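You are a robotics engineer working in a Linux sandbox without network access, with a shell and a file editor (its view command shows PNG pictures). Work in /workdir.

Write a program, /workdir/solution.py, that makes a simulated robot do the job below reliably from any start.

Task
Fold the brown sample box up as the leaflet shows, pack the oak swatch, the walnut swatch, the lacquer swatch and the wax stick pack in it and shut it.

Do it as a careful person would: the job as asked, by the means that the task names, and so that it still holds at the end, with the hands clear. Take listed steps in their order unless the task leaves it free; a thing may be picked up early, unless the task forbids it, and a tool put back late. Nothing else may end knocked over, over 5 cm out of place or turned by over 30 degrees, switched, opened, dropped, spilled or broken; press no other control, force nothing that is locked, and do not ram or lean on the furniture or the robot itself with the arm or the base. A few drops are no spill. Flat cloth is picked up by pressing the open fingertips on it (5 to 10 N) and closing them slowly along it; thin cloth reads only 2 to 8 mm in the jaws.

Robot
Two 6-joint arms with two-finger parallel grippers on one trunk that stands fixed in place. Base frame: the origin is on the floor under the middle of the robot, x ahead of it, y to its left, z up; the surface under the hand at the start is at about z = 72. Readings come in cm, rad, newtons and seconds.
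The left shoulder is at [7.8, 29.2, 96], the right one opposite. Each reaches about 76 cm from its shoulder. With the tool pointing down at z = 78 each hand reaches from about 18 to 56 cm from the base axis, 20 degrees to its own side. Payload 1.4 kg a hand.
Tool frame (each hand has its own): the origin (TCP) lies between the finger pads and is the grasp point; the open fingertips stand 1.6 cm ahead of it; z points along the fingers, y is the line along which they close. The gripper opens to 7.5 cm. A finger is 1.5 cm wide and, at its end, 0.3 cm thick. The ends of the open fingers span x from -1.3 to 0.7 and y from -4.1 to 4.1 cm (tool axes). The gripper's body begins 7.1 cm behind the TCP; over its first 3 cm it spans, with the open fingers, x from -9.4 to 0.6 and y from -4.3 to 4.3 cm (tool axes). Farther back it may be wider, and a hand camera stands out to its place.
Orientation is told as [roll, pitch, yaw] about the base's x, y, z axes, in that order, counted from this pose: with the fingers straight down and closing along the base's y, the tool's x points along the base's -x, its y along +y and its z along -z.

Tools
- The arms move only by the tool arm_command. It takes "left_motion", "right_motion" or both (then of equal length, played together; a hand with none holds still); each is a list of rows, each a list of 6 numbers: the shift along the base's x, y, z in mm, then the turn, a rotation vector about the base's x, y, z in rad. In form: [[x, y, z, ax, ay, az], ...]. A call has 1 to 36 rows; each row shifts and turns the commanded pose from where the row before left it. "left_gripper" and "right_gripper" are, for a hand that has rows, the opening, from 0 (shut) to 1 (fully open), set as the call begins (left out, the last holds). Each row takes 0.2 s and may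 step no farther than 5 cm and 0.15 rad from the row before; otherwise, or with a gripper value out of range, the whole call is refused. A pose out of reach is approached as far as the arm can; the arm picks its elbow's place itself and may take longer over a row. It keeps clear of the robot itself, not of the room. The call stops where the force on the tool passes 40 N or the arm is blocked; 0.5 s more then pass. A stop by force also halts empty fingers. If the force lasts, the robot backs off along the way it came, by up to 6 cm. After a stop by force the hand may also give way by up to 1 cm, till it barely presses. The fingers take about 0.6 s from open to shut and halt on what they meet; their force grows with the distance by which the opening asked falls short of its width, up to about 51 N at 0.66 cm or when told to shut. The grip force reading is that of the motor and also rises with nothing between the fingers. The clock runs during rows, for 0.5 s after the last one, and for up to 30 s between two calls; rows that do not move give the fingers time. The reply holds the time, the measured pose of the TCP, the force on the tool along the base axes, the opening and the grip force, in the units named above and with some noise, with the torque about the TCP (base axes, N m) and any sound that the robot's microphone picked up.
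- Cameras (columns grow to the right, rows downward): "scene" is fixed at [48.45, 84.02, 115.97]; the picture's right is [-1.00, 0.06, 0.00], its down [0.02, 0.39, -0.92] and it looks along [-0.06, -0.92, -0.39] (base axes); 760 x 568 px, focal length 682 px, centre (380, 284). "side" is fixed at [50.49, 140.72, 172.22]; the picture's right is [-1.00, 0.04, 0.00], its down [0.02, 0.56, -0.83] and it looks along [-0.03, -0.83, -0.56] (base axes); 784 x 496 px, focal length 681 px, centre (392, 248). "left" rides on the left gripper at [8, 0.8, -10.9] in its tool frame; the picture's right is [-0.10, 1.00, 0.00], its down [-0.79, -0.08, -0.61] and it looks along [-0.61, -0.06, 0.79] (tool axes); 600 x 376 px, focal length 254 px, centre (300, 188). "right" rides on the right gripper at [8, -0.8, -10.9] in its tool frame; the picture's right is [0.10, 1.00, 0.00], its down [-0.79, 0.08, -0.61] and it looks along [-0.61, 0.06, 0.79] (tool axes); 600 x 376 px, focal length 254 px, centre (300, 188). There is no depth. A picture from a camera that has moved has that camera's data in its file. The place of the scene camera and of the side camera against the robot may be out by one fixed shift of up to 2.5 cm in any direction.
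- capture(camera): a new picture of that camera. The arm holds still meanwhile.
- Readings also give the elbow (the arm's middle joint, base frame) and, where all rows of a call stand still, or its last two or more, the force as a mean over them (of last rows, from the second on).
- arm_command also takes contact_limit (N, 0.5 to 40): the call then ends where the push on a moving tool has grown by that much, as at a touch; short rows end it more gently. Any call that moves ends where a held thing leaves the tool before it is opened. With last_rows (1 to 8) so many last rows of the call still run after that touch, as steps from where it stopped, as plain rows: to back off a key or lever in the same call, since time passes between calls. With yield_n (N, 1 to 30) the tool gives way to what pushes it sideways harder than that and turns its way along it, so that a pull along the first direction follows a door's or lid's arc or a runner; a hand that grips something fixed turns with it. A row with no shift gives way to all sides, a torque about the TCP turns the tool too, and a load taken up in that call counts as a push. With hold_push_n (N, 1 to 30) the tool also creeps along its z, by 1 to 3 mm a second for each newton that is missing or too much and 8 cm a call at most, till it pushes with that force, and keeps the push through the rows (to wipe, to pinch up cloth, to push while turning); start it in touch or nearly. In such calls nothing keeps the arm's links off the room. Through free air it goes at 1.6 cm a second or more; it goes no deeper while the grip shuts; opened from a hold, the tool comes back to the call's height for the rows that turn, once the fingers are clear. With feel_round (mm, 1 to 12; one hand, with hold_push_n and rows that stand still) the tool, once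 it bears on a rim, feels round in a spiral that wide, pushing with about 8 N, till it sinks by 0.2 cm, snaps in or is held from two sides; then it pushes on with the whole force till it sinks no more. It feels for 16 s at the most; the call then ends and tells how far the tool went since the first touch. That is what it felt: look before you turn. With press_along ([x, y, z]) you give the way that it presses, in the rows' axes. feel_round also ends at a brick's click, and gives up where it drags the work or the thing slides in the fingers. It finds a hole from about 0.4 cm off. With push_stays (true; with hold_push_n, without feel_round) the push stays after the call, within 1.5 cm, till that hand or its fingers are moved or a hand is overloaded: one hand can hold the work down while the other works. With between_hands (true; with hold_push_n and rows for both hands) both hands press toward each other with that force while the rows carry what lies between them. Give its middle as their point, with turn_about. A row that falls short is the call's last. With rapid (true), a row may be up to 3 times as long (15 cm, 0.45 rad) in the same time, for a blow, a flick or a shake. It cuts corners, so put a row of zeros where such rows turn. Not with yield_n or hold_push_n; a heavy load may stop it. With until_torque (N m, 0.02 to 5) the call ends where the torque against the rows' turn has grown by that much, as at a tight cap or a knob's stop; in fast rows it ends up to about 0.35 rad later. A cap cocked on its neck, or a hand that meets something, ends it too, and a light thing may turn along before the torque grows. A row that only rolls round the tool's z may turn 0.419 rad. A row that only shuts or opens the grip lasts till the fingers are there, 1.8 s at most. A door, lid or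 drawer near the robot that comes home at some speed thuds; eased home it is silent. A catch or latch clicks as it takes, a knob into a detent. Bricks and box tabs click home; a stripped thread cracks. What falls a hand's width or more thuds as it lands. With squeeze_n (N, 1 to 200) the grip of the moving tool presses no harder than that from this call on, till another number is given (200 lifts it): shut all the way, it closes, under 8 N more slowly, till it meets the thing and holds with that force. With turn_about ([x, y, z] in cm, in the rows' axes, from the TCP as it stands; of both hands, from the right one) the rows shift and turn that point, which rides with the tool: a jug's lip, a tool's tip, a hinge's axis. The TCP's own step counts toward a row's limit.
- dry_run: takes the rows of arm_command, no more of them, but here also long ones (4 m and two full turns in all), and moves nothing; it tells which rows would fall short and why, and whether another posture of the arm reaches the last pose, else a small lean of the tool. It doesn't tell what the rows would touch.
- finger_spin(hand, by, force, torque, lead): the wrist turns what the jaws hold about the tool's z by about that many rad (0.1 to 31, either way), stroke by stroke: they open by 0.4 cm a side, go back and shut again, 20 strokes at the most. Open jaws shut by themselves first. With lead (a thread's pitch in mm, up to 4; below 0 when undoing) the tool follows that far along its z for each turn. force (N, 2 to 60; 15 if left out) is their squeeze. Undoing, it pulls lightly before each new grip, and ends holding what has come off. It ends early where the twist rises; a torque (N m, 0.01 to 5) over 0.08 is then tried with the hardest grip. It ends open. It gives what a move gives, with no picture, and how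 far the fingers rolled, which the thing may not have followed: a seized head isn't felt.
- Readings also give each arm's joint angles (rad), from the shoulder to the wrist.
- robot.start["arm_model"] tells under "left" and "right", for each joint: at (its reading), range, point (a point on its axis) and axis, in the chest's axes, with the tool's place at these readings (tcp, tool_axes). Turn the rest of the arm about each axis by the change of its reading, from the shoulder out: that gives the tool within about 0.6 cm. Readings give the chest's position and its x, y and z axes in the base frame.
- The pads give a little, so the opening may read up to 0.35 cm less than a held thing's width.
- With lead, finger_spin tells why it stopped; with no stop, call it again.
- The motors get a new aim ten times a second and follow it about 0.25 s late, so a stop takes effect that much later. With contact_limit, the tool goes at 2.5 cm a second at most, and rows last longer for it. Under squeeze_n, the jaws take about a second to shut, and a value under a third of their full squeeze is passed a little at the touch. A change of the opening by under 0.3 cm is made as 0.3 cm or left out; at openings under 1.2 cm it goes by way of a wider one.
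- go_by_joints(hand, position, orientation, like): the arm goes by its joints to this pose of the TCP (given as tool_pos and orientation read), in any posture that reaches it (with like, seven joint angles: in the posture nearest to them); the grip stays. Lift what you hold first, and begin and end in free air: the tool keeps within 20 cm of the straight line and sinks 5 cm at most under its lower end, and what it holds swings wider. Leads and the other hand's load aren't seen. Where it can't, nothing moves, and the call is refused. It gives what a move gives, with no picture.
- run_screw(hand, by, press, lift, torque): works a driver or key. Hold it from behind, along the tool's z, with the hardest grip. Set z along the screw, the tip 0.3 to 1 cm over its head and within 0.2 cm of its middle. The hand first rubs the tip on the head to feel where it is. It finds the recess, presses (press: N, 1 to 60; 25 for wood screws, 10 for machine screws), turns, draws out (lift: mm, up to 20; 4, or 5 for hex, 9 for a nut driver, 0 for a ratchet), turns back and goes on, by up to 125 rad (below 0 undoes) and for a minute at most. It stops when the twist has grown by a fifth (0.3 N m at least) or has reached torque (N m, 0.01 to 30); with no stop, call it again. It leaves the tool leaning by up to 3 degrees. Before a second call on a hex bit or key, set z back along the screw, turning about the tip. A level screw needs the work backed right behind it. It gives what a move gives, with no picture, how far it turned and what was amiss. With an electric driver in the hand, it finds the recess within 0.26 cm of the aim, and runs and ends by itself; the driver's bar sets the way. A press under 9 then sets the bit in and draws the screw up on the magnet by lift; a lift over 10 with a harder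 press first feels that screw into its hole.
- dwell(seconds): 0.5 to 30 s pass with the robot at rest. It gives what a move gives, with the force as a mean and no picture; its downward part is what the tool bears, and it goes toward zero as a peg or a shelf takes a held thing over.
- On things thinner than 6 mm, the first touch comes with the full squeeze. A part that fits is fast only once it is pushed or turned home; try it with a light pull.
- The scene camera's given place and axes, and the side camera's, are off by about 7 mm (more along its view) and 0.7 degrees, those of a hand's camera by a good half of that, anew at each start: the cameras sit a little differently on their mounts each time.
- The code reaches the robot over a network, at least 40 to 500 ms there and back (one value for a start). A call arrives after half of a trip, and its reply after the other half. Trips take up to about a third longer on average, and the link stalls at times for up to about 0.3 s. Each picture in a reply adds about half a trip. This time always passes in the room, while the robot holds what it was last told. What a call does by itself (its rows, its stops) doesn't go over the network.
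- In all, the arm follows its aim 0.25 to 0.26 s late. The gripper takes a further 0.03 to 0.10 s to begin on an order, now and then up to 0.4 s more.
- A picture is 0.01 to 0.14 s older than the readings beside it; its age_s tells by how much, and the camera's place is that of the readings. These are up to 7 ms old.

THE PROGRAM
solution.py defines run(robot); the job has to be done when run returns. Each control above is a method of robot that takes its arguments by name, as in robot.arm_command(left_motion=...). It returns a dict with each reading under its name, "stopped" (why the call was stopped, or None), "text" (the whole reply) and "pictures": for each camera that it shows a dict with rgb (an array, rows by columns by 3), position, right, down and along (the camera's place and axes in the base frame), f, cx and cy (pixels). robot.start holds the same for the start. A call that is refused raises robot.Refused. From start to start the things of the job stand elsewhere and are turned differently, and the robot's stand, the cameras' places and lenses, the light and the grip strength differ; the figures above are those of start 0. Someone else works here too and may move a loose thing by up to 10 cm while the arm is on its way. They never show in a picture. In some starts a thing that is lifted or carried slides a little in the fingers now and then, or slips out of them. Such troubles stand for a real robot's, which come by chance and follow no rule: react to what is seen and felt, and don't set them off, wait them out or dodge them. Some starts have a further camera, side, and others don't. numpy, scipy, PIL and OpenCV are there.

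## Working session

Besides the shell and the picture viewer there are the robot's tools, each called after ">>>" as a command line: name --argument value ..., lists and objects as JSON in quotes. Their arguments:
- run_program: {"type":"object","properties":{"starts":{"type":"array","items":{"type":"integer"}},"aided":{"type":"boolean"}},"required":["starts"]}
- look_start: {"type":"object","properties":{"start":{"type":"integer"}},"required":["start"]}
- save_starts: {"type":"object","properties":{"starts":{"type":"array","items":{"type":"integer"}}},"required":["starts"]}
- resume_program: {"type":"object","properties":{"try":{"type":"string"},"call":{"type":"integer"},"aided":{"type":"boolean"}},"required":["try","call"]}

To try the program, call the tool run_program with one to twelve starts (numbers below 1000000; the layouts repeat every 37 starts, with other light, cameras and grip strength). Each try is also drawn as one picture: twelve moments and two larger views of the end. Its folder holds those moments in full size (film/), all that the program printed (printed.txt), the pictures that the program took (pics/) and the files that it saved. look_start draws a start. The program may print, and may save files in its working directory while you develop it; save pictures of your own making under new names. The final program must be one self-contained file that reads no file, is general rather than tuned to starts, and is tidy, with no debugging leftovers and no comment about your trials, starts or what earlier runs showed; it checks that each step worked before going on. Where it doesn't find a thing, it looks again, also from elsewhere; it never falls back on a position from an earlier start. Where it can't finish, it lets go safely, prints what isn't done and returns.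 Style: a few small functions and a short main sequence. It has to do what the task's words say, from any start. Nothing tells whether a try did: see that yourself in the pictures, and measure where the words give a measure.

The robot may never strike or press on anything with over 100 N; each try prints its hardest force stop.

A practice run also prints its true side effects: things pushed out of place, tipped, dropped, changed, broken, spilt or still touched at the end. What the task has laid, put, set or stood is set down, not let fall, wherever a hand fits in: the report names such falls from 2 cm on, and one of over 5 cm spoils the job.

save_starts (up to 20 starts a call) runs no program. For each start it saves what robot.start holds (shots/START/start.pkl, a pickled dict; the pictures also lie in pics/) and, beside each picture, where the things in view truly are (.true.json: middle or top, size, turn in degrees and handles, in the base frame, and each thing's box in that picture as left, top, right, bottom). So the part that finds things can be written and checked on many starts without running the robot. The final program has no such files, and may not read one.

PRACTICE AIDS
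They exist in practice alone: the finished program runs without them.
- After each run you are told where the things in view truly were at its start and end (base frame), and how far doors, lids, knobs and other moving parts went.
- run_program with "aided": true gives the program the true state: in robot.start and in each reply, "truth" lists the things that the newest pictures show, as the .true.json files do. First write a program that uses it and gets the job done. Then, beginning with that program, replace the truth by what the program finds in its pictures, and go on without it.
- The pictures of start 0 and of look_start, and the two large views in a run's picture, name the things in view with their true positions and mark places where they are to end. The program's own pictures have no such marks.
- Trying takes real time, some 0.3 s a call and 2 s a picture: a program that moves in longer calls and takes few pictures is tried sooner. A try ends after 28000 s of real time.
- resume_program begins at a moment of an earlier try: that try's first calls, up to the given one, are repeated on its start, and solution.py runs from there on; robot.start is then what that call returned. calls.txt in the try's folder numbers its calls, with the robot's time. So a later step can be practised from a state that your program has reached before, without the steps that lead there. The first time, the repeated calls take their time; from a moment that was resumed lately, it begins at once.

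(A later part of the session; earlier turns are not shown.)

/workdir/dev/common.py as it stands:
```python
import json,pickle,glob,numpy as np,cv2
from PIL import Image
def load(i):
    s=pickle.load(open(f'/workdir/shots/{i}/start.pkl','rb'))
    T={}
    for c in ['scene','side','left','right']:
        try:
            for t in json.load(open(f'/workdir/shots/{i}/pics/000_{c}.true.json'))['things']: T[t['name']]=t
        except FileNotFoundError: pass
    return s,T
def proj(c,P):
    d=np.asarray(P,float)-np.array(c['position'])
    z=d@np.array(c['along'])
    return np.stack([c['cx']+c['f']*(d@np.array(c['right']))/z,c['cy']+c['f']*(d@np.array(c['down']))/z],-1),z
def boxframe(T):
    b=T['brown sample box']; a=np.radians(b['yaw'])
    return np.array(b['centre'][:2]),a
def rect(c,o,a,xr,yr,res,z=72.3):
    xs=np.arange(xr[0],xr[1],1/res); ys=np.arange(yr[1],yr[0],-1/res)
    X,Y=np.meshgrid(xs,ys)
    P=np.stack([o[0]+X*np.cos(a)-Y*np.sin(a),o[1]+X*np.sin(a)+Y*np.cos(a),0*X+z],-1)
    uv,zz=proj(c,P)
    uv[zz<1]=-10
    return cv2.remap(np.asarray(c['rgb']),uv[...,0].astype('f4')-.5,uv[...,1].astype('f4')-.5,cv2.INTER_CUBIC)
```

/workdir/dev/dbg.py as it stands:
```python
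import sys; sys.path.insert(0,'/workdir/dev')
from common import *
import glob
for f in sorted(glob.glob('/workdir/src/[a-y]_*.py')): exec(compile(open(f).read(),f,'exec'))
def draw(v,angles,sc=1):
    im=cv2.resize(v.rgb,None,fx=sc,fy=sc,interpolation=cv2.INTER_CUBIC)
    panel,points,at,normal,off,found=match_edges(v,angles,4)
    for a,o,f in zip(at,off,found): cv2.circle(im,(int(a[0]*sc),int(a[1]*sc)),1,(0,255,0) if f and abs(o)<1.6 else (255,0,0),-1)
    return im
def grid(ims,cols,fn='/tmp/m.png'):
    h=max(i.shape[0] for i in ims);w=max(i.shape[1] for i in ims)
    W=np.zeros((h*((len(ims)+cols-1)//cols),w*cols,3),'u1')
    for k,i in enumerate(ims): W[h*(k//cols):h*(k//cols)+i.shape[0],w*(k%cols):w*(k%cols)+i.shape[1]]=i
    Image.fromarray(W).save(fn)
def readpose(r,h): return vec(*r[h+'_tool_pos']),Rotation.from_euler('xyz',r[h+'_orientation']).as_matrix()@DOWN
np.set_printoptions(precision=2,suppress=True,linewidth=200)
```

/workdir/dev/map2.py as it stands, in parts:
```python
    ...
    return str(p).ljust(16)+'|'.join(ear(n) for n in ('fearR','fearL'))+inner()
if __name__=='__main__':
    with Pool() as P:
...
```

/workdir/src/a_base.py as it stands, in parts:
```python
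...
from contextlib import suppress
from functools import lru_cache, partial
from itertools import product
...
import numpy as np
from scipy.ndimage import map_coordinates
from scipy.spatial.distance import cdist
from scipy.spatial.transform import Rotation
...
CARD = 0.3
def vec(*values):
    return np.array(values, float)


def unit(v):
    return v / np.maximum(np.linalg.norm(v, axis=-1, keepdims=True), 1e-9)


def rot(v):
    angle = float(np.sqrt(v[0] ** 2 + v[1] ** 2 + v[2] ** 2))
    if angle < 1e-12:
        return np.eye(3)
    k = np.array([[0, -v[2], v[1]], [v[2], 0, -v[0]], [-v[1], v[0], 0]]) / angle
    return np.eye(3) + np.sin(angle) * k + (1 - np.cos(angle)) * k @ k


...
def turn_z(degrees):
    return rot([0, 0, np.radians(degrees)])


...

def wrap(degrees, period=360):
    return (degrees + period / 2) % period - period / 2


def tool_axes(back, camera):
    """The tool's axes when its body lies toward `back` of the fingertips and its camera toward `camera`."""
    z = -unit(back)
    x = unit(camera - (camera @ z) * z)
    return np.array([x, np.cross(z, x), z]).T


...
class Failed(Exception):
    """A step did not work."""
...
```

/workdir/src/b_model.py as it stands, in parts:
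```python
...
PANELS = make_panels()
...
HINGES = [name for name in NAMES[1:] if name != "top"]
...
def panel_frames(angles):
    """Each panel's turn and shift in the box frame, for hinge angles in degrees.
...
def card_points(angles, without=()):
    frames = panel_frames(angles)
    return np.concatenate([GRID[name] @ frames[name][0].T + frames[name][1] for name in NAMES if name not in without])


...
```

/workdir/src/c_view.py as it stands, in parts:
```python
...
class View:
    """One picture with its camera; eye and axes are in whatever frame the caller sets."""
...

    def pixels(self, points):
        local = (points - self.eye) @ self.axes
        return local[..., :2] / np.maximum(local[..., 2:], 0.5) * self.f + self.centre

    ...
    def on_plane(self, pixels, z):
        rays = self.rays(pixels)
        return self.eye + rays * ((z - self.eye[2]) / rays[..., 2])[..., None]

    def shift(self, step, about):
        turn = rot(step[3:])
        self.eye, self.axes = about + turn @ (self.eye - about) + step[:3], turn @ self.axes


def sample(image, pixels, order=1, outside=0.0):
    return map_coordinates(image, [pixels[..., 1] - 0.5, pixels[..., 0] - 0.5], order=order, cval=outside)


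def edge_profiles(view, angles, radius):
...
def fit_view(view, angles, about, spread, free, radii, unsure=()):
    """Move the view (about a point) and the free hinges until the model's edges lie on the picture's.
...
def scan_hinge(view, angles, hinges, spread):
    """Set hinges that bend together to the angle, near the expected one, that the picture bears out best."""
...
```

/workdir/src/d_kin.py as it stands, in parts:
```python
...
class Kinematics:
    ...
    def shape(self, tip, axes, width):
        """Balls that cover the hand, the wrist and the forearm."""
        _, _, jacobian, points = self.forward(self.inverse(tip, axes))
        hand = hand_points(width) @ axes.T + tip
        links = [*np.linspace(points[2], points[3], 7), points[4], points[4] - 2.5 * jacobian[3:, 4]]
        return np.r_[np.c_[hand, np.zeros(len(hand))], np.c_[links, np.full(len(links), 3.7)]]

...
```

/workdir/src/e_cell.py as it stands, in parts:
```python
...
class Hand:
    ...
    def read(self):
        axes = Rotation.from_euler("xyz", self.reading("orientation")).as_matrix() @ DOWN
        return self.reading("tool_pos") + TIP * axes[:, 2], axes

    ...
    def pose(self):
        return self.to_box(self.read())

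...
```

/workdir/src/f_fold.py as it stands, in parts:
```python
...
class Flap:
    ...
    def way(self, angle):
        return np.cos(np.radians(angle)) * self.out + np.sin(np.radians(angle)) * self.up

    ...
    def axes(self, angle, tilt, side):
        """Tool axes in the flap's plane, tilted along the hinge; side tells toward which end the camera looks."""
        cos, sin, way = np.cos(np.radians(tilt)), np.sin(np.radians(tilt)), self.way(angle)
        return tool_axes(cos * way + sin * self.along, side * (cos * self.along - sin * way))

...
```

View /tmp/m.png

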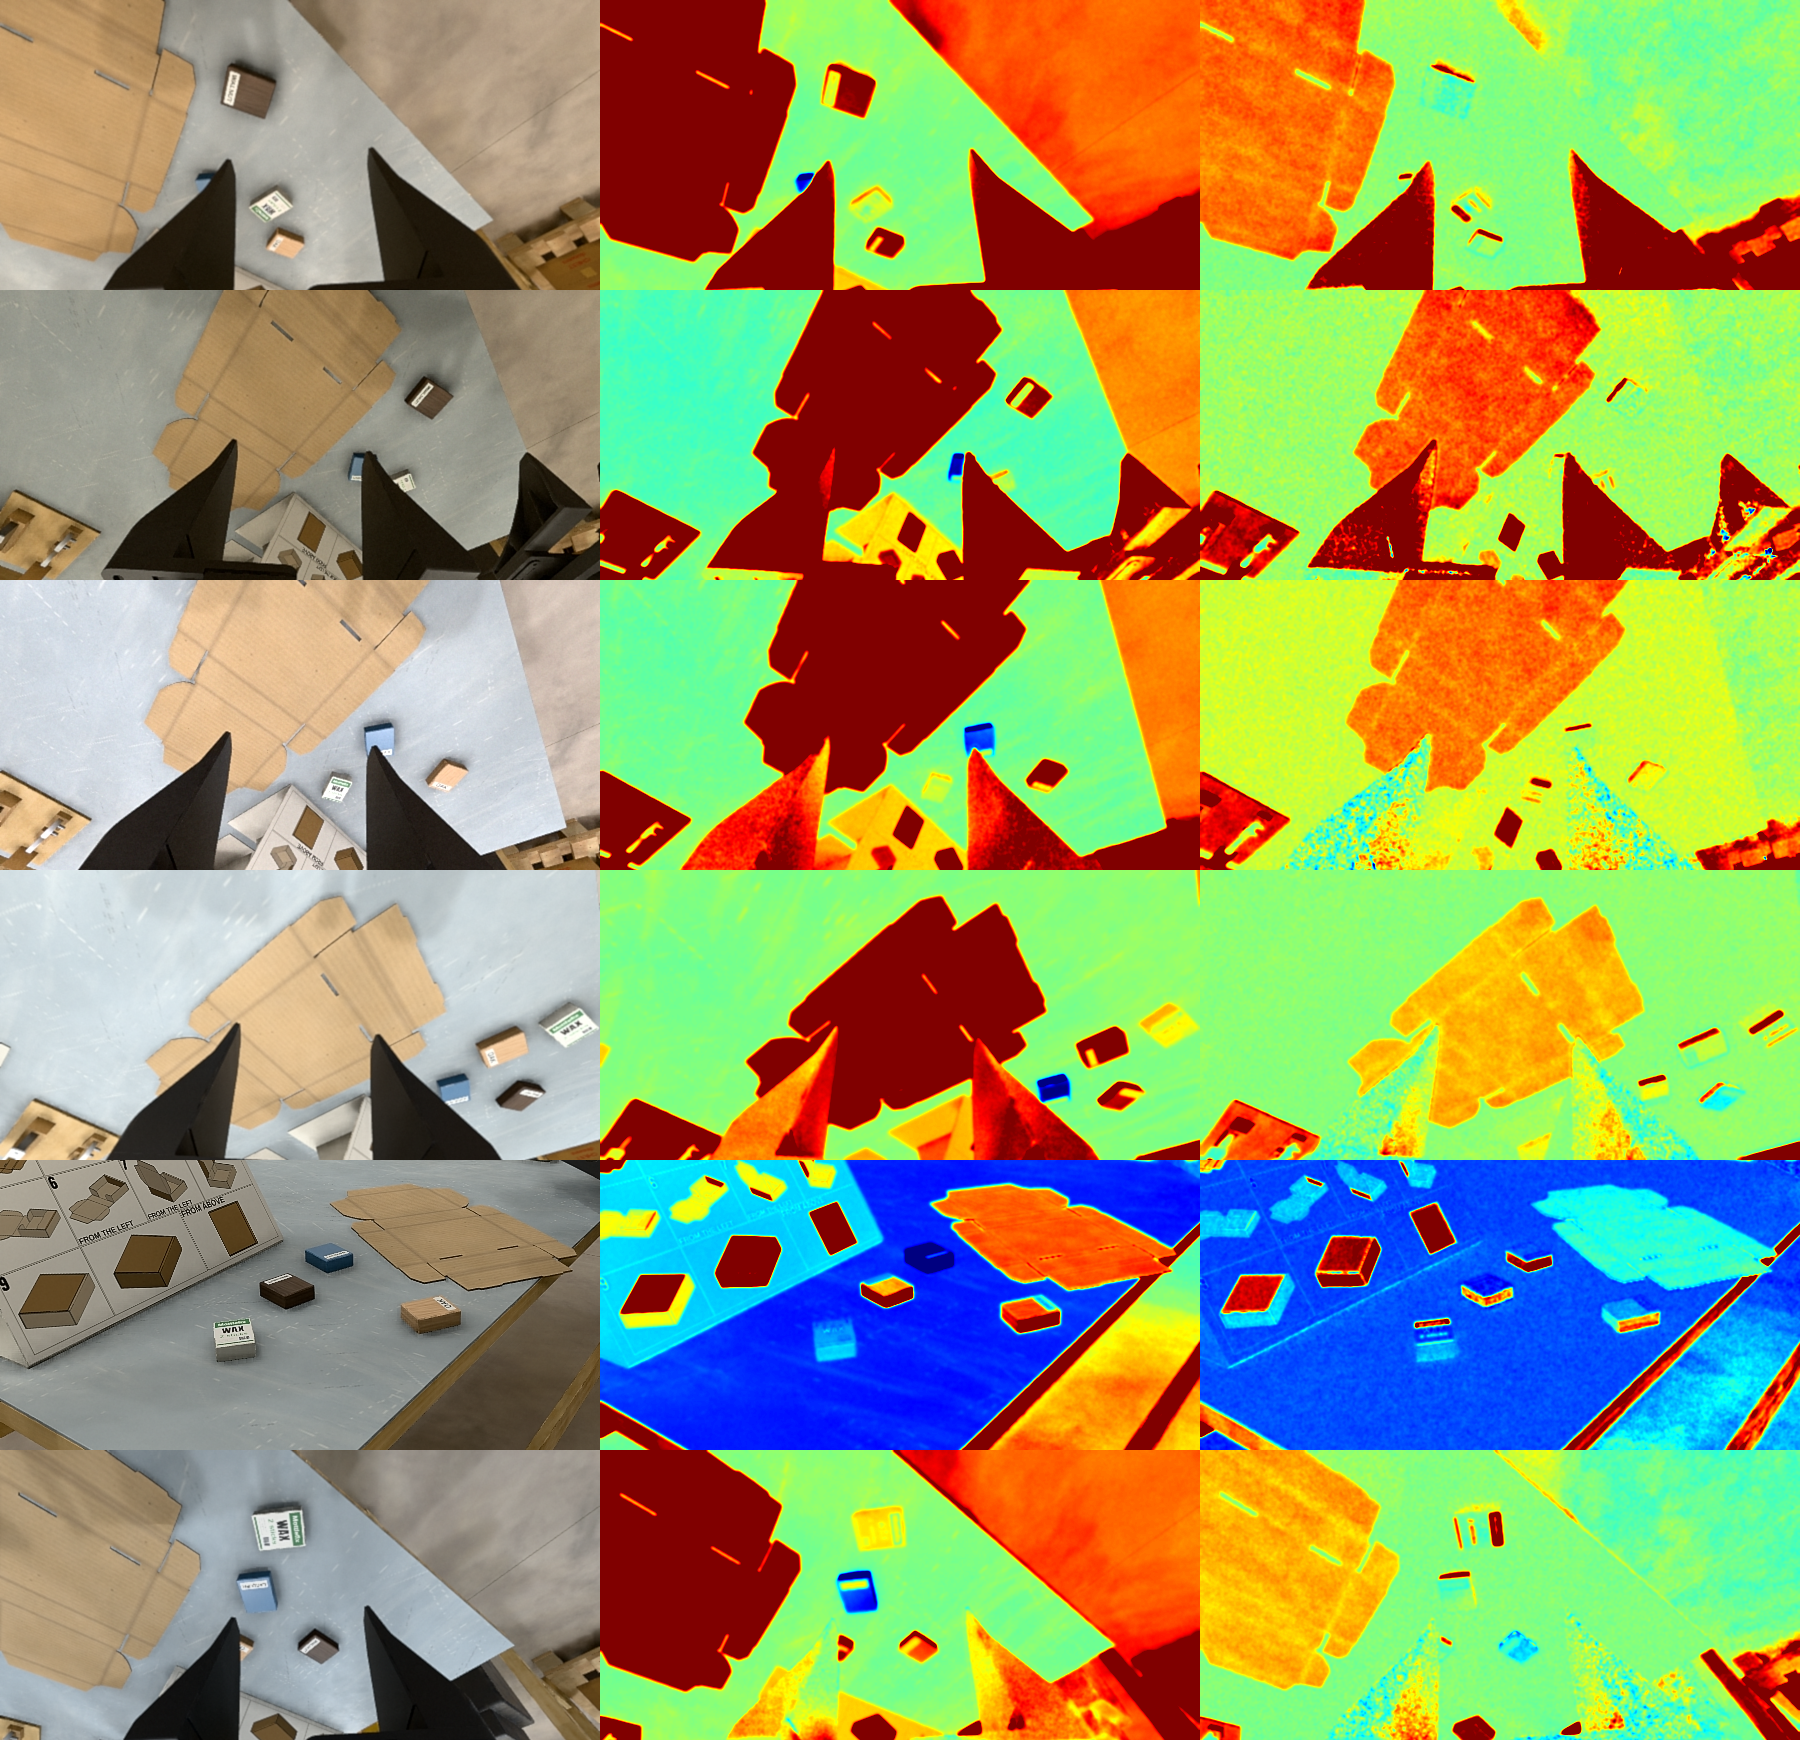

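```bash
cd /workdir; python3 - <<'E'
s=open('src/a_base.py').read()
s=s.replace("from scipy.ndimage import map_coordinates\n","from scipy.ndimage import distance_transform_edt, gaussian_filter1d, map_coordinates\nfrom scipy.optimize import minimize\n")
s=s.replace("from functools import lru_cache, partial","from functools import cached_property, lru_cache, partial")
s=s.replace('''def tool_axes(''','''def ramp(values, none, full):
    return np.clip((values - none) / (full - none), 0, 1)


def tool_axes(''')
open('src/a_base.py','w').write(s)
s=open('src/c_view.py').read()
s=s.replace('''    def pixels(self, points):''','''    @cached_property
    def tints(self):
        """Each pixel's warmth, greenness and brightness (as logarithms) against the table, the coolest large surface."""
        red, green, blue = np.log(cv2.GaussianBlur(self.rgb.astype(np.float32), (0, 0), 0.8) + 8).transpose(2, 0, 1)
        tints = np.array([red - blue, green - (red + blue) / 2, (red + green + blue) / 3])
        lit = tints[2] > np.percentile(tints[2], 90) - 0.8
        counts = gaussian_filter1d(np.histogram(tints[0][lit], 200, (-1, 1))[0].astype(float), 1.5)
        first = np.argmax(counts > 0.2 * counts.max())
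        table = lit & (np.abs(tints[0] + 1 - (first + np.argmax(counts[first:first + 8]) + 0.5) / 100) < 0.03)
        return tints - np.median(tints[:, table], 1)[:, None, None]

    @cached_property
    def shares(self):
        """How well each pixel fits the colour of the table, of the card and of each item."""
        warmth, green, shade = self.tints
        lit = ramp(shade, -1.25, -0.95)
        return {"table": ramp(np.abs(warmth), 0.08, 0.045) * lit, "card": ramp(warmth, 0.28, 0.42) * lit,
                "oak swatch": ramp(warmth, 0.15, 0.35) * ramp(shade, -0.55, -0.3),
                "walnut swatch": ramp(warmth, 0.08, 0.2) * ramp(shade, -0.3, -0.55) * ramp(shade, -1.7, -1.35),
                "lacquer swatch": ramp(warmth, -0.1, -0.25),
                "wax stick pack": np.maximum(ramp(warmth, 0.02, 0.06) * ramp(warmth, 0.3, 0.2), ramp(green, 0.04, 0.1)) * ramp(shade, -0.9, -0.6)}

    def flat(self, image, points):
        """The image's values at these points; 0 where they are out of view."""
        return sample(image, self.pixels(points), 1) * ((points - self.eye) @ self.axes[:, 2] > 2)

    def pixels(self, points):''')
s=s.replace('''    def shift(self, step, about):
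        turn = rot(step[3:])
        self.eye, self.axes = about + turn @ (self.eye - about) + step[:3], turn @ self.axes
''','''    def shift(self, step, about):
        turn = rot(step[3:])
        self.eye, self.axes = about + turn @ (self.eye - about) + step[:3], turn @ self.axes

    def enter(self, origin, turn):
        """Change to the frame that has this origin and these axes in the present one."""
        self.eye, self.axes = (self.eye - origin) @ turn, turn.T @ self.axes
        return self
''')
open('src/c_view.py','w').write(s)
E
cat > src/c_wfind.py <<'E'
# ---- Finding things on the table; the views' frame has its z = 0 on the table ----

ITEMS = {"oak swatch": (4.5, 5.5, 1.9), "walnut swatch": (4.5, 5.5, 1.9), "lacquer swatch": (4.5, 5.5, 1.9),
         "wax stick pack": (4.0, 5.6, 1.8)}
CORNERS = np.array(list(product((-0.5, 0.5), (-0.5, 0.5), (0, 1))))


def plane(middle, reach, step, z=0.0):
    """A square grid of points round a place."""
    ticks = np.arange(-int(reach / step), int(reach / step) + 1) * step
    return np.stack(np.meshgrid(ticks + middle[0], ticks + middle[1], [z], indexing="ij"), -1)[:, :, 0]


def disc(radius):
    return (np.linalg.norm(plane((0, 0), radius, 1), axis=2) <= radius).astype(np.uint8)


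def card_stencil(points, eye):
    """What the card covers of the table, on a 1 cm grid, as seen from the eye."""
    shadow = eye + (points - eye) * (eye[2] / np.maximum(eye[2] - points[:, 2], 5))[:, None]
    cells = np.clip(np.round(shadow[:, :2]).astype(int) + 40, 0, 80)
    stencil = np.zeros((81, 81), np.uint8)
    stencil[cells[:, 0], cells[:, 1]] = 1
    return cv2.morphologyEx(stencil, cv2.MORPH_CLOSE, np.ones((2, 2)), anchor=(0, 0))


def search_box(views, angles, reach, yaws):
    """The places and headings, the best first, at which the card covers what is brown and leaves the table free."""
    grid, points, found = plane((0, 0), reach + 40, 1), card_points(angles), []
    evidence = [view.flat(view.shares["card"] - view.shares["table"], grid).astype(np.float32) for view in views]
    for yaw in yaws:
        score = 0
        for view, seen in zip(views, evidence):
            stencil = card_stencil(points @ turn_z(yaw).T, view.eye)
            score = score + cv2.matchTemplate(seen, (2.0 * stencil - cv2.dilate(stencil, disc(3))).astype(np.float32), cv2.TM_CCORR)
        found.append((score.max(), vec(*np.unravel_index(score.argmax(), score.shape), reach) - reach, yaw))
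    return [way[1:] for way in sorted(found, key=lambda way: -way[0])]


def fitted_share(counts):
    good, total = np.sum(list(counts.values()), 0)
    return good / (total + 10)


def register(view, angles, reach, swing, unsure=()):
    """Search round the view's frame for the box, and move the view into the box's true frame."""
    spot, yaw = search_box([view], angles, reach, np.arange(-swing, swing + 1, 4))[0]
    view.enter(spot, turn_z(yaw))
    return fit_view(view, angles, np.zeros(3), vec(2, 2, 1.5, 3, 3, 4), {}, (16, 10, 6, 4, 3), unsure)


def spot_item(view, name, middle, reach):
    """Where, round a place, a patch of the item's colour stands free on the table, and how clearly."""
    grid = plane(middle, reach, 0.5, 1.5)
    core, ring = disc(4).astype(np.float32), (disc(11) - np.pad(disc(8), 3)).astype(np.float32)
    own, table, green = (view.flat(image, grid).astype(np.float32) for image in (view.shares[name], view.shares["table"], ramp(view.tints[1], 0.05, 0.12)))
    score = cv2.filter2D(own, -1, core / core.sum()) * cv2.filter2D(table, -1, ring / ring.sum())
    if "wax" in name:
        score *= 0.4 + 0.6 * ramp(cv2.filter2D(green, -1, disc(7) / disc(7).sum()), 0, 0.04)
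    score -= 0.002 * np.linalg.norm(grid[..., :2] - middle[:2], axis=2)
    best = np.unravel_index(score.argmax(), score.shape)
    return score[best], grid[best] * vec(1, 1, 0)


def item_outline(view, name, spot, yaw):
    return cv2.convexHull(view.pixels(CORNERS * ITEMS[name] @ turn_z(yaw).T + spot).astype(np.float32))[:, 0]


def fit_item(view, name, spot, hidden, rise=0.6):
    """The item's foot and heading that best fill its patch in the picture, and how well they do."""
    box = view.pixels(CORNERS * vec(11, 11, 2) + spot)
    (left, top), (right, bottom) = np.clip([box.min(0), box.max(0) + 2], 0, view.rgb.shape[1::-1]).astype(int)
    if min(right - left, bottom - top) < 8:
        return spot, 0, 0
    window = np.s_[top:bottom, left:right]
    warmth, green, shade = (tint[window] for tint in view.tints)
    warmth = warmth - np.median(np.r_[0, warmth[np.abs(warmth) < 0.05]])
    if "wax" in name:
        own = np.maximum(ramp(warmth, 0.01, 0.07) * ramp(warmth, 0.4, 0.3), ramp(green, 0.04, 0.1))
    else:
        own = np.maximum(ramp(warmth * (-1 if "lacquer" in name else 1), 0.05, 0.33), ramp(shade, -0.5, -0.9) * ("walnut" in name))
    scale = view.f / np.linalg.norm(spot - view.eye)
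    own = cv2.morphologyEx((own * ~hidden[window]).astype(np.float32), cv2.MORPH_CLOSE, disc(int(0.5 * scale)))
    gain = (2 * own - 1) * ~hidden[window]
    rows, columns = np.mgrid[window] + 0.5

    def cover(pose):
        outline = item_outline(view, name, pose[:3], 20 * pose[3])
        along = unit(np.roll(outline, -1, 0) - outline)
        depth = np.min([(rows - y) * dx - (columns - x) * dy for (x, y), (dx, dy) in zip(outline, along)], 0)
        return ramp(depth, -1, 1)

    def cost(pose):
        return -(cover(pose) * gain).sum() / scale ** 2 + 0.5 * (pose[2] / rise) ** 2

    starts = sorted((vec(*spot, yaw / 20) for yaw in range(0, 180, 15)), key=cost)
    other = min((start for start in starts if abs(wrap(20 * (start[3] - starts[0][3]), 180)) > 50), key=cost)
    best = min((minimize(cost, start, method="Nelder-Mead", options=dict(initial_simplex=start + np.r_[np.zeros((1, 4)), 0.5 * np.eye(4)], xatol=0.02, fatol=0.02))
                for start in (starts[0], other)), key=lambda result: result.fun)
    return best.x[:3], 20 * best.x[3], (cover(best.x) * gain).sum() / cv2.contourArea(item_outline(view, name, best.x[:3], 20 * best.x[3]))


def hidden_parts(view, angles):
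    """The pixels in which the card or the robot's black parts stand."""
    card = np.zeros(view.rgb.shape[:2], np.uint8)
    for name, (turn, shift) in panel_frames(angles).items():
        outline = np.c_[PANELS[name][3], np.full(len(PANELS[name][3]), CARD)] @ turn.T + shift
        if ((outline - view.eye) @ view.axes[:, 2]).min() > 1:
            cv2.fillPoly(card, [view.pixels(outline).astype(np.int32)], 1)
    _, labels = cv2.connectedComponents((view.tints[2] < -1.05).astype(np.uint8))
    black = np.isin(labels, labels[-1][labels[-1] > 0]).astype(np.uint8)
    return cv2.dilate(card | black, disc(3)) > 0
E
cat > dev/surv.py <<'E'
import sys,time
exec(open('/workdir/dev/dbg.py').read())
import copy
A=dict.fromkeys(HINGES,0.)
for i in map(int,sys.argv[1:]):
    s,T=load(i); t0=time.time(); b=T['brown sample box']; o0=vec(40,0,72)
    views=[View(p).enter(o0,np.eye(3)) for p in s['pictures'].values()]
    f=search_box(views,A,45,range(0,360,5)); spot,yaw=f[0]; flip=next(k for k,w in enumerate(f) if abs(wrap(w[1]-yaw))>90)
    out='%d box %s %.0f flip rank %d'%(i,(spot+o0-b['centre'])[:2].round(1),wrap(yaw-b['yaw']),flip)
    sh=[]
    for v in views:
        v.enter(spot,turn_z(yaw)); sh.append(fitted_share(register(v,A,5,8)))
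    out+=' '+str(dict(zip([k[:2] for k in s['pictures']],np.round(sh,2).tolist())))
    for name in ITEMS:
        true=(vec(*T[name]['centre'])-b['centre'])@turn_z(b['yaw']); res=[]
        for k,v,q in zip(s['pictures'],views,sh):
            if q>.3:
                sc,p=spot_item(v,name,np.zeros(3),60); res.append((sc,k[:2],p,v))
        sc,k,p,v=max(res,key=lambda r:r[0]); p2,y,qq=fit_item(v,name,p,hidden_parts(v,A),.15)
        out+='\n    %s %s %.2f err %.1f -> %.1f yaw %.0f q %.2f | '%(name[:3],k,sc,np.linalg.norm((p-true)[:2]),np.linalg.norm((p2-true)[:2]),wrap(y-T[name]['yaw']+b['yaw'],180),qq)+' '.join('%s %.2f/%.0f'%(r[1],r[0],np.linalg.norm((r[2]-true)[:2])) for r in res)
    print(out,'%.1fs'%(time.time()-t0),flush=True)
E
python3 dev/surv.py 0 1 2 3 5 8
```

```text
0 box [ 2.7 -0.6] -4 flip rank 3 {'sc': 0.84, 'ri': 0.97, 'le': 0.96, 'si': 0.67}
    oak le 0.78 err 0.4 -> 0.0 yaw -0 q 0.75 | sc 0.73/1 ri 0.48/23 le 0.78/0 si 0.78/1
    wal si 0.88 err 0.7 -> 0.1 yaw 3 q 0.55 | sc 0.84/1 ri 0.74/1 le 0.87/1 si 0.88/1
    lac si 0.83 err 0.8 -> 0.3 yaw 1 q 0.51 | sc 0.79/1 ri 0.50/1 le 0.68/1 si 0.83/1
    wax si 0.94 err 0.5 -> 0.2 yaw -3 q 0.92 | sc 0.93/1 ri 0.91/0 le 0.94/0 si 0.94/1 1.1s
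1 box [1.5 1.5] 0 flip rank 4 {'sc': 0.73, 'ri': 0.87, 'le': 0.96, 'si': 0.94}
    oak le 0.78 err 1.0 -> 0.3 yaw -1 q 0.75 | sc 0.66/0 ri 0.45/30 le 0.78/1 si 0.53/0
    wal le 0.92 err 0.8 -> 0.7 yaw -84 q 0.66 | sc 0.57/0 ri 0.84/1 le 0.92/1 si 0.86/1
    lac si 0.94 err 0.8 -> 0.1 yaw 1 q 0.56 | sc 0.69/2 ri 0.50/2 le 0.24/2 si 0.94/1
    wax si 0.75 err 0.9 -> 0.2 yaw 2 q 0.95 | sc 0.67/0 ri 0.46/1 le 0.66/1 si 0.75/1 1.2s
2 box [ 1.5 -0.3] 1 flip rank 2 {'sc': 0.65, 'ri': 0.92, 'le': 0.91, 'si': 0.95}
    oak si 0.62 err 0.8 -> 0.1 yaw 2 q 0.96 | sc 0.43/30 ri 0.60/1 le 0.48/28 si 0.62/1
    wal si 0.85 err 0.7 -> 0.2 yaw -0 q 0.70 | sc 0.72/12 ri 0.70/0 le 0.59/1 si 0.85/1
    lac ri 0.87 err 1.2 -> 0.0 yaw 3 q 0.56 | sc 0.68/4 ri 0.87/1 le 0.80/1 si 0.80/1
    wax si 0.85 err 1.7 -> 0.2 yaw 1 q 0.97 | sc 0.84/111 ri 0.35/25 le 0.78/1 si 0.85/2 1.1s
3 box [ 0.4 -1.8] -1 flip rank 3 {'sc': 0.85, 'ri': 0.95, 'le': 0.95, 'si': 0.64}
    oak le 0.82 err 0.7 -> 0.1 yaw -0 q 0.82 | sc 0.70/0 ri 0.67/1 le 0.82/1 si 0.80/0
    wal si 0.90 err 0.3 -> 0.1 yaw -1 q 0.57 | sc 0.76/0 ri 0.41/70 le 0.90/1 si 0.90/0
    lac ri 0.88 err 1.2 -> 0.0 yaw -1 q 0.48 | sc 0.73/4 ri 0.88/1 le -0.00/21 si 0.70/2
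    wax si 0.90 err 0.4 -> 0.3 yaw 1 q 0.91 | sc 0.79/0 ri 0.32/21 le 0.58/2 si 0.90/0 1.0s
5 box [-0.5  1.6] -2 flip rank 3 {'sc': 0.67, 'ri': 0.91, 'le': 0.62, 'si': 0.59}
    oak si 0.88 err 0.1 -> 0.2 yaw -1 q 0.78 | sc 0.83/1 ri 0.77/1 le 0.26/19 si 0.88/0
    wal si 0.88 err 1.3 -> 0.3 yaw -0 q 0.61 | sc 0.47/3 ri 0.72/1 le 0.67/20 si 0.88/1
    lac si 0.79 err 0.7 -> 0.4 yaw 0 q 0.55 | sc 0.78/2 ri 0.66/1 le 0.70/21 si 0.79/1
    wax si 0.84 err 0.9 -> 0.1 yaw -2 q 0.94 | sc 0.81/3 ri 0.59/1 le 0.64/19 si 0.84/1 1.0s
8 box [ 0.2 -1.2] 2 flip rank 3 {'sc': 0.7, 'ri': 0.95, 'le': 0.0, 'si': 0.82}
    oak si 0.88 err 1.0 -> 0.2 yaw 1 q 0.82 | sc 0.67/2 ri 0.87/1 si 0.88/1
    wal si 0.87 err 0.8 -> 0.3 yaw 0 q 0.61 | sc 0.69/19 ri 0.33/22 si 0.87/1
    lac si 0.85 err 0.7 -> 0.1 yaw 1 q 0.61 | sc 0.73/4 ri 0.77/1 si 0.85/1
    wax ri 0.94 err 0.4 -> 0.2 yaw 1 q 0.80 | sc 0.78/2 ri 0.94/0 si 0.93/1 0.9s
```

```bash
cd /workdir; python3 - <<'E'
s=open('src/c_wfind.py').read()
a=s.index('def spot_item'); b=s.index('def item_outline')
s=s[:a]+'''def item_signs(view, name, grid):
    """How clearly, at each point of a 0.5 cm grid, a patch of the item's colour stands free on the table."""
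    def mean(image, kernel):
        return cv2.filter2D(view.flat(image, grid).astype(np.float32), -1, kernel / kernel.sum())

    signs = mean(view.shares[name], disc(4)) * mean(view.shares["table"], disc(11) - np.pad(disc(8), 3))
    return signs * (0.3 + 0.7 * ramp(mean(ramp(view.tints[1], 0.05, 0.12), disc(7)), 0, 0.04)) if "wax" in name else signs


'''+s[b:]
s+='''

def find_item(views, angles, name, middle, reach, rise=0.15):
    """The item's foot and heading, from the view that shows it best; None if none does."""
    grid = plane(middle, reach, 0.5, 1.5)
    signs = np.array([item_signs(view, name, grid) for view in views])
    total = sum(cv2.dilate(sign, disc(2)) + 0.3 * sign for sign in signs) - 0.004 * np.linalg.norm(grid - middle, axis=2)
    best, found = np.unravel_index(total.argmax(), total.shape), []
    for view, sign in zip(views, signs):
        sign = sign * (np.linalg.norm(grid - grid[best], axis=2) < 2)
        if sign.max() > 0.3:
            spot, yaw, fill = fit_item(view, name, grid[np.unravel_index(sign.argmax(), sign.shape)] * vec(1, 1, 0), hidden_parts(view, angles), rise)
            if fill > 0.25:
                found.append((sign.max() * fill * (view.f / np.linalg.norm(spot - view.eye)) ** 0.3, spot, yaw))
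    return max(found, key=lambda way: way[0])[1:] if found else None


def find_box(views, angles, reach, yaws):
    """The box's place and heading in the views' frame, and those views that show it, in the box's frame."""
    ways, found = search_box(views, angles, reach, yaws), []
    for spot, yaw in [ways[0]] + [way for way in ways if abs(wrap(way[1] - ways[0][1])) > 90][:1]:
        moved = [copy(view).enter(spot, turn_z(yaw)) for view in views]
        shares = np.array([fitted_share(register(view, angles, 5, 8)) for view in moved])
        found.append((shares.sum(), [(old, new) for old, new, share in zip(views, moved, shares) if share > 0.4 and share > shares.max() - 0.35], yaw))
    _, pairs, yaw = max(found, key=lambda way: way[0])
    if not pairs:
        raise Failed("the box was not found")
    turns = [old.axes @ new.axes.T for old, new in pairs]
    yaw += np.median([wrap(bearing(turn[:, 0]) - yaw) for turn in turns])
    spots = [old.on_plane(new.pixels(np.zeros(3)), 0) for old, new in pairs]
    return np.median(spots, 0), yaw, [new for _, new in pairs]


class Table:
    """A map, in the base frame, of where the table top is free and where something stands on it."""
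    GRID = plane((45, 0), 75, 1)

    def __init__(self, views, origin, turn, covered):
        grid = (self.GRID - origin * vec(1, 1, 0)) @ turn
        seen = np.max([view.flat(view.shares["table"], grid) for view in views], 0) > 0.6
        seen = cv2.morphologyEx(seen.astype(np.uint8), cv2.MORPH_OPEN, disc(1))
        cells = self.cells(covered @ turn.T + origin)
        seen = cv2.morphologyEx(seen | cv2.dilate(self.marked(cells), disc(1)), cv2.MORPH_CLOSE, disc(2))
        labels = cv2.connectedComponents(seen)[1]
        seen = labels == labels[self.cells(origin)]
        taken = ~seen & (np.cumsum(seen, 0) > 3)
        self.free = distance_transform_edt(seen)
        self.clear = distance_transform_edt(~taken) - distance_transform_edt(taken)

    def cells(self, points):
        cells = np.clip(np.round(points[..., :2] - self.GRID[0, 0, :2]).astype(int), 0, len(self.GRID) - 1)
        return cells[..., 0], cells[..., 1]

    def marked(self, cells):
        marks = np.zeros(self.GRID.shape[:2], np.uint8)
        marks[cells] = 1
        return marks
'''
open('src/c_wfind.py','w').write(s)
s=open('src/a_base.py').read()
s=s.replace("from functools","from copy import copy\nfrom functools").replace('''def wrap(''','''def bearing(v):
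    return np.degrees(np.arctan2(v[1], v[0]))


def wrap(''')
open('src/a_base.py','w').write(s)
E
cat > dev/surv.py <<'E'
import sys,time
exec(open('/workdir/dev/dbg.py').read())
A=dict.fromkeys(HINGES,0.); ims=[]
for i in map(int,sys.argv[1:]):
    s,T=load(i); t0=time.time(); b=T['brown sample box']; o0=vec(40,0,72)
    views=[View(p).enter(o0,np.eye(3)) for k,p in s['pictures'].items() if k!='side']
    spot,yaw,vs=find_box(views,A,45,range(0,360,5)); origin,turn=spot+o0,turn_z(yaw)
    out='%d box %s %.0f views %d'%(i,(origin-b['centre'])[:2].round(1),wrap(yaw-b['yaw']),len(vs)); cov=[card_points(A)]
    for name in ITEMS:
        true=(vec(*T[name]['centre'])-b['centre'])@turn_z(b['yaw']); f=find_item(vs,A,name,np.zeros(3),60)
        out+=' | %s '%name[:3]+('%.1f %.0f'%(np.linalg.norm((f[0]-true)[:2]),wrap(f[1]-T[name]['yaw']+b['yaw'],180)) if f else 'NONE')
        if f: cov.append(plane(f[0],3,.7).reshape(-1,3))
    tb=Table(vs,origin,turn,np.concatenate(cov))
    im=np.zeros((151,151,3),'u1'); im[tb.free>0]=(170,190,210); im[tb.clear<0]=(120,40,40); im[tb.marked(tb.cells(np.concatenate(cov)@turn.T+origin))>0]=(220,170,90)
    im=cv2.resize(im[130:30:-1,125:10:-1],None,fx=2,fy=2,interpolation=0); cv2.putText(im,str(i),(3,14),0,.5,(255,255,0),2); ims.append(im)
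    print(out,'%.1fs'%(time.time()-t0),flush=True)
grid(ims,8)
E
python3 dev/surv.py $(seq 0 36)
```

```text
0 box [ 1.2 -1.7] -0 views 3 | oak 0.3 -0 | wal 0.5 2 | lac 0.2 2 | wax 0.3 -1 1.4s
1 box [-0.4 -2. ] 0 views 3 | oak 0.3 0 | wal 1.0 -84 | lac 0.3 -1 | wax 0.3 1 1.2s
2 box [ 0.6 -1.1] 1 views 3 | oak NONE | wal 0.4 0 | lac 0.1 3 | wax 0.7 1 1.2s
3 box [1.2 1.9] 1 views 3 | oak 0.2 -1 | wal 0.2 -2 | lac 0.3 -2 | wax 0.2 2 1.1s
4 box [-2.1 -0.3] -1 views 3 | oak 0.4 -0 | wal 0.3 -0 | lac 0.3 0 | wax 0.2 -3 1.2s
5 box [2.1 2. ] 0 views 3 | oak 0.3 -1 | wal 0.1 -4 | lac 0.2 -4 | wax 0.1 -1 1.1s
6 box [ 0.6 -0.5] 0 views 3 | oak 0.1 -1 | wal 0.5 4 | lac 0.3 -67 | wax 0.0 -0 1.2s
7 box [-0.4 -0.2] -1 views 2 | oak 0.1 1 | wal 0.2 -5 | lac NONE | wax 0.1 -1 1.0s
8 box [-0.3  1.3] -1 views 1 | oak 0.2 -0 | wal NONE | lac NONE | wax 0.2 1 0.7s
9 box [1.6 0.3] -0 views 2 | oak 0.1 1 | wal 0.6 84 | lac NONE | wax 0.1 -0 0.9s
10 box [ 0.6 -0.6] 0 views 2 | oak 0.3 -0 | wal 0.3 2 | lac 0.2 2 | wax 0.1 1 1.0s
11 box [-0.9 -1.7] -1 views 3 | oak NONE | wal 0.2 3 | lac 0.2 1 | wax 32.4 28 1.3s
12 box [-0.9  0.4] -1 views 3 | oak 0.4 1 | wal 0.3 2 | lac 0.3 -1 | wax 0.4 1 1.2s
13 box [ 0.8 -0.4] -0 views 3 | oak 0.2 0 | wal 0.4 1 | lac 0.3 -4 | wax 0.1 3 1.3s
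14 box [-0.8 -0.9] 1 views 2 | oak 0.1 0 | wal 0.4 -1 | lac 0.4 1 | wax 0.6 -1 0.9s
15 box [-0.9 -2.2] -0 views 3 | oak NONE | wal 30.5 33 | lac 0.4 1 | wax 22.4 -76 1.2s
16 box [-0.1  0.1] 1 views 3 | oak 0.4 -0 | wal 0.3 -2 | lac 0.5 0 | wax 0.4 -1 1.2s
17 box [-0.3  1.4] 1 views 3 | oak 0.1 0 | wal 0.1 1 | lac 0.2 0 | wax 0.2 2 1.2s
18 box [ 0.5 -1.1] -2 views 3 | oak 0.2 -0 | wal 0.2 -0 | lac 0.2 -1 | wax 0.2 -1 1.2s
19 box [-0.1  0.1] 3 views 3 | oak 0.5 1 | wal 0.1 -4 | lac 0.3 -1 | wax 0.2 0 1.1s
20 box [0.2 0.5] 2 views 3 | oak NONE | wal 0.1 -2 | lac 0.2 -1 | wax 0.1 -0 1.4s
21 box [-0.8 -0.2] -0 views 3 | oak 0.1 -0 | wal 0.2 2 | lac 0.2 0 | wax 0.2 2 1.3s
22 box [1.8 0.4] 1 views 3 | oak 0.4 -1 | wal 0.2 -3 | lac 0.2 -3 | wax 0.6 2 1.3s
23 box [-0.7 -1.6] 1 views 2 | oak NONE | wal 0.2 -1 | lac 0.1 -0 | wax 0.7 0 1.1s
24 box [2.3 2.9] 0 views 3 | oak 0.1 1 | wal 0.4 -3 | lac 0.1 4 | wax 0.2 0 1.3s
25 box [-1.5 -0.9] -2 views 3 | oak 0.1 -1 | wal 0.4 -0 | lac 0.3 0 | wax 0.2 4 1.4s
26 box [-1.   1.3] 0 views 3 | oak 0.1 0 | wal 0.3 3 | lac 0.4 2 | wax 0.3 1 1.3s
27 box [0.5 0.4] 1 views 3 | oak 0.1 -0 | wal 0.2 -1 | lac 0.4 -1 | wax 0.4 -2 1.4s
28 box [-0.7  0.7] 1 views 2 | oak NONE | wal 0.1 1 | lac 0.5 -2 | wax 0.3 -1 1.1s
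29 box [3.1 1. ] 3 views 3 | oak NONE | wal 0.4 1 | lac 0.2 1 | wax 0.3 0 1.3s
30 box [1.7 0.6] -1 views 2 | oak 0.3 -1 | wal 0.3 1 | lac NONE | wax 0.4 -1 1.0s
31 box [ 0.6 -0.3] 0 views 3 | oak 0.4 -0 | wal 0.2 -2 | lac 0.3 -3 | wax 0.4 -1 1.2s
32 box [0.7 0.3] 1 views 3 | oak 0.3 -0 | wal 0.3 -2 | lac 0.3 7 | wax 0.4 -2 1.3s
33 box [2.6 1.3] 2 views 3 | oak 0.2 -1 | wal 0.5 -1 | lac 0.3 -21 | wax 0.2 0 1.3s
34 box [-1.3 -0.5] -0 views 3 | oak 0.4 2 | wal 0.4 2 | lac 0.2 -2 | wax 0.2 0 1.2s
35 box [-0.5  1.2] 0 views 3 | oak NONE | wal 0.1 1 | lac 0.7 -89 | wax 0.1 0 1.2s
36 box [-1.6 -0.8] -1 views 2 | oak 0.2 2 | wal 0.1 -0 | lac 0.0 -2 | wax 0.2 -1 0.9s
```

View /tmp/m.png

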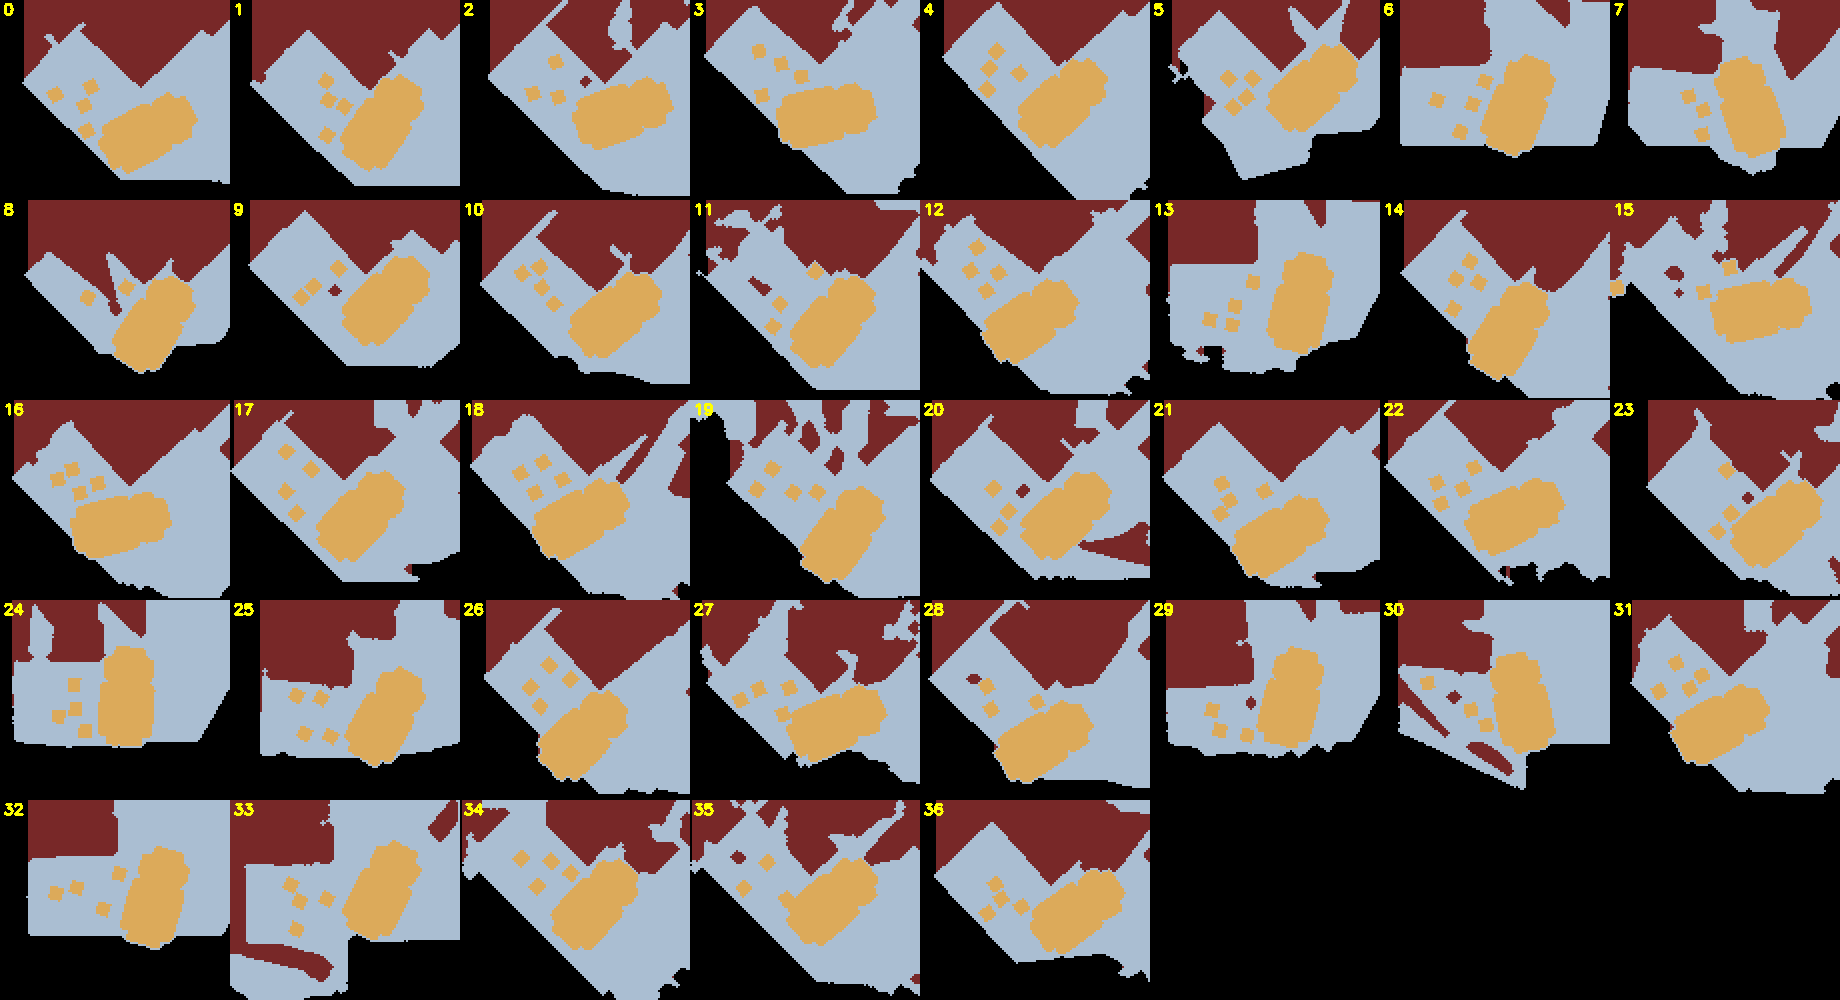

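```bash
cd /workdir
cat >> src/c_wfind.py <<'E'


def fit_close(view, angles, tip, slid, unsure):
    """Fit a hand camera's view, and the unsure hinges, to the box. Returns the share of the edges that was found."""
    spread = vec(0.5 + slid, 0.5 + slid, 0.5, 2, 2, 3 + 2 * slid)
    vague = [name for name in unsure if unsure[name] > 5]
    fit_view(view, angles, tip, spread, {}, (24, 16, 10, 6), vague)
    for name in vague:
        scan_hinge(view, angles, [name], unsure[name])
    return fitted_share(fit_view(view, angles, tip, spread / 2, dict.fromkeys(unsure, 6), (8, 6, 4, 3)))
E
cat > dev/evl.py <<'E'
# evl.py : re-fit stored looks without truth
import sys,time
exec(open('/workdir/dev/dbg.py').read())
def mkview(l,before=True):
    eye,axes=l['before'][1:] if before else (l['eye'],l['axes'])
    return View(dict(rgb=l['rgb'],position=eye,right=axes[:,0],down=axes[:,1],along=axes[:,2],f=l['f'],cx=l['centre'][0],cy=l['centre'][1]))
def looks(runs):
    for r in runs:
        for d in glob.glob('/workdir/runs/%s*/looks.pkl'%r):
            for l in pickle.load(open(d,'rb')): yield d.split('/')[-2][:3],l
if __name__=='__main__':
    rng=np.random.default_rng(0); bad=[]
    for r,l in looks(sys.argv[1:]):
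        A=dict(l['before'][0]); T=dict(A)
        for k,s in l['unsure'].items(): A[k]+=rng.normal()*s*.5
        v=mkview(l); sh=fit_close(v,A,l['tip'],l['slid'],l['unsure'])
        e={k:(round(T[k]),round(A[k]-T[k])) for k in l['unsure'] if k in l['truth']}
        if sh<.55 or any(abs(x[1])>5 for x in e.values()): print(r,l['n'],l['hand'][0],'%.2f'%sh,e); bad.append(draw(v,A)); cv2.putText(bad[-1],'%s %d'%(r,l['n']),(3,20),0,.7,(255,0,255),2)
        else: print('.',end='')
    grid(bad[:12],3)
E
python3 dev/evl.py 038 039 043 045 046 051 052 053
```

```text
...................039 271 l 0.79 {'fearL': (78, 12)}
...039 290 r 0.43 {'fearR': (-9, -1)}
.....039 330 r 0.61 {'fearR': (88, 14)}
..............................045 385 r 0.53 {'sideR': (86, 3)}
..045 399 l 0.41 {'inner': (80, 1)}
..045 422 l 0.52 {'inner': (80, 2), 'front': (23, -3)}
045 440 l 0.33 {}
.046 422 l 0.52 {'inner': (80, 1), 'front': (23, -2)}
046 450 r 0.45 {}
046 460 r 0.48 {}
046 462 r 0.52 {}
046 465 l 0.47 {}
.....051 503 r 0.52 {'sideR': (91, 2)}
........052 565 r 0.62 {'wingL': (70, 8)}
052 567 r 0.20 {'sideR': (92, -2)}
052 578 r 0.25 {}
052 580 r 0.50 {'sideR': (92, 2)}
052 590 r 0.50 {}
052 592 r 0.47 {'sideR': (92, 5)}
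052 601 r 0.51 {}
052 603 r 0.54 {'sideR': (92, 3)}
052 614 r 0.50 {}
.052 634 r 0.55 {'wingL': (94, -12)}
...052 662 r 0.30 {'tuck': (91, 6)}
..............052 750 r 0.52 {'wingR': (79, -2)}
052 769 r 0.55 {'wingR': (93, -4)}
053 772 l 0.52 {}
...053 803 r 0.34 {'back': (32, -10), 'lid': (0, 0)}
053 830 r 0.01 {'lid': (8, -2), 'back': (41, -3)}
```

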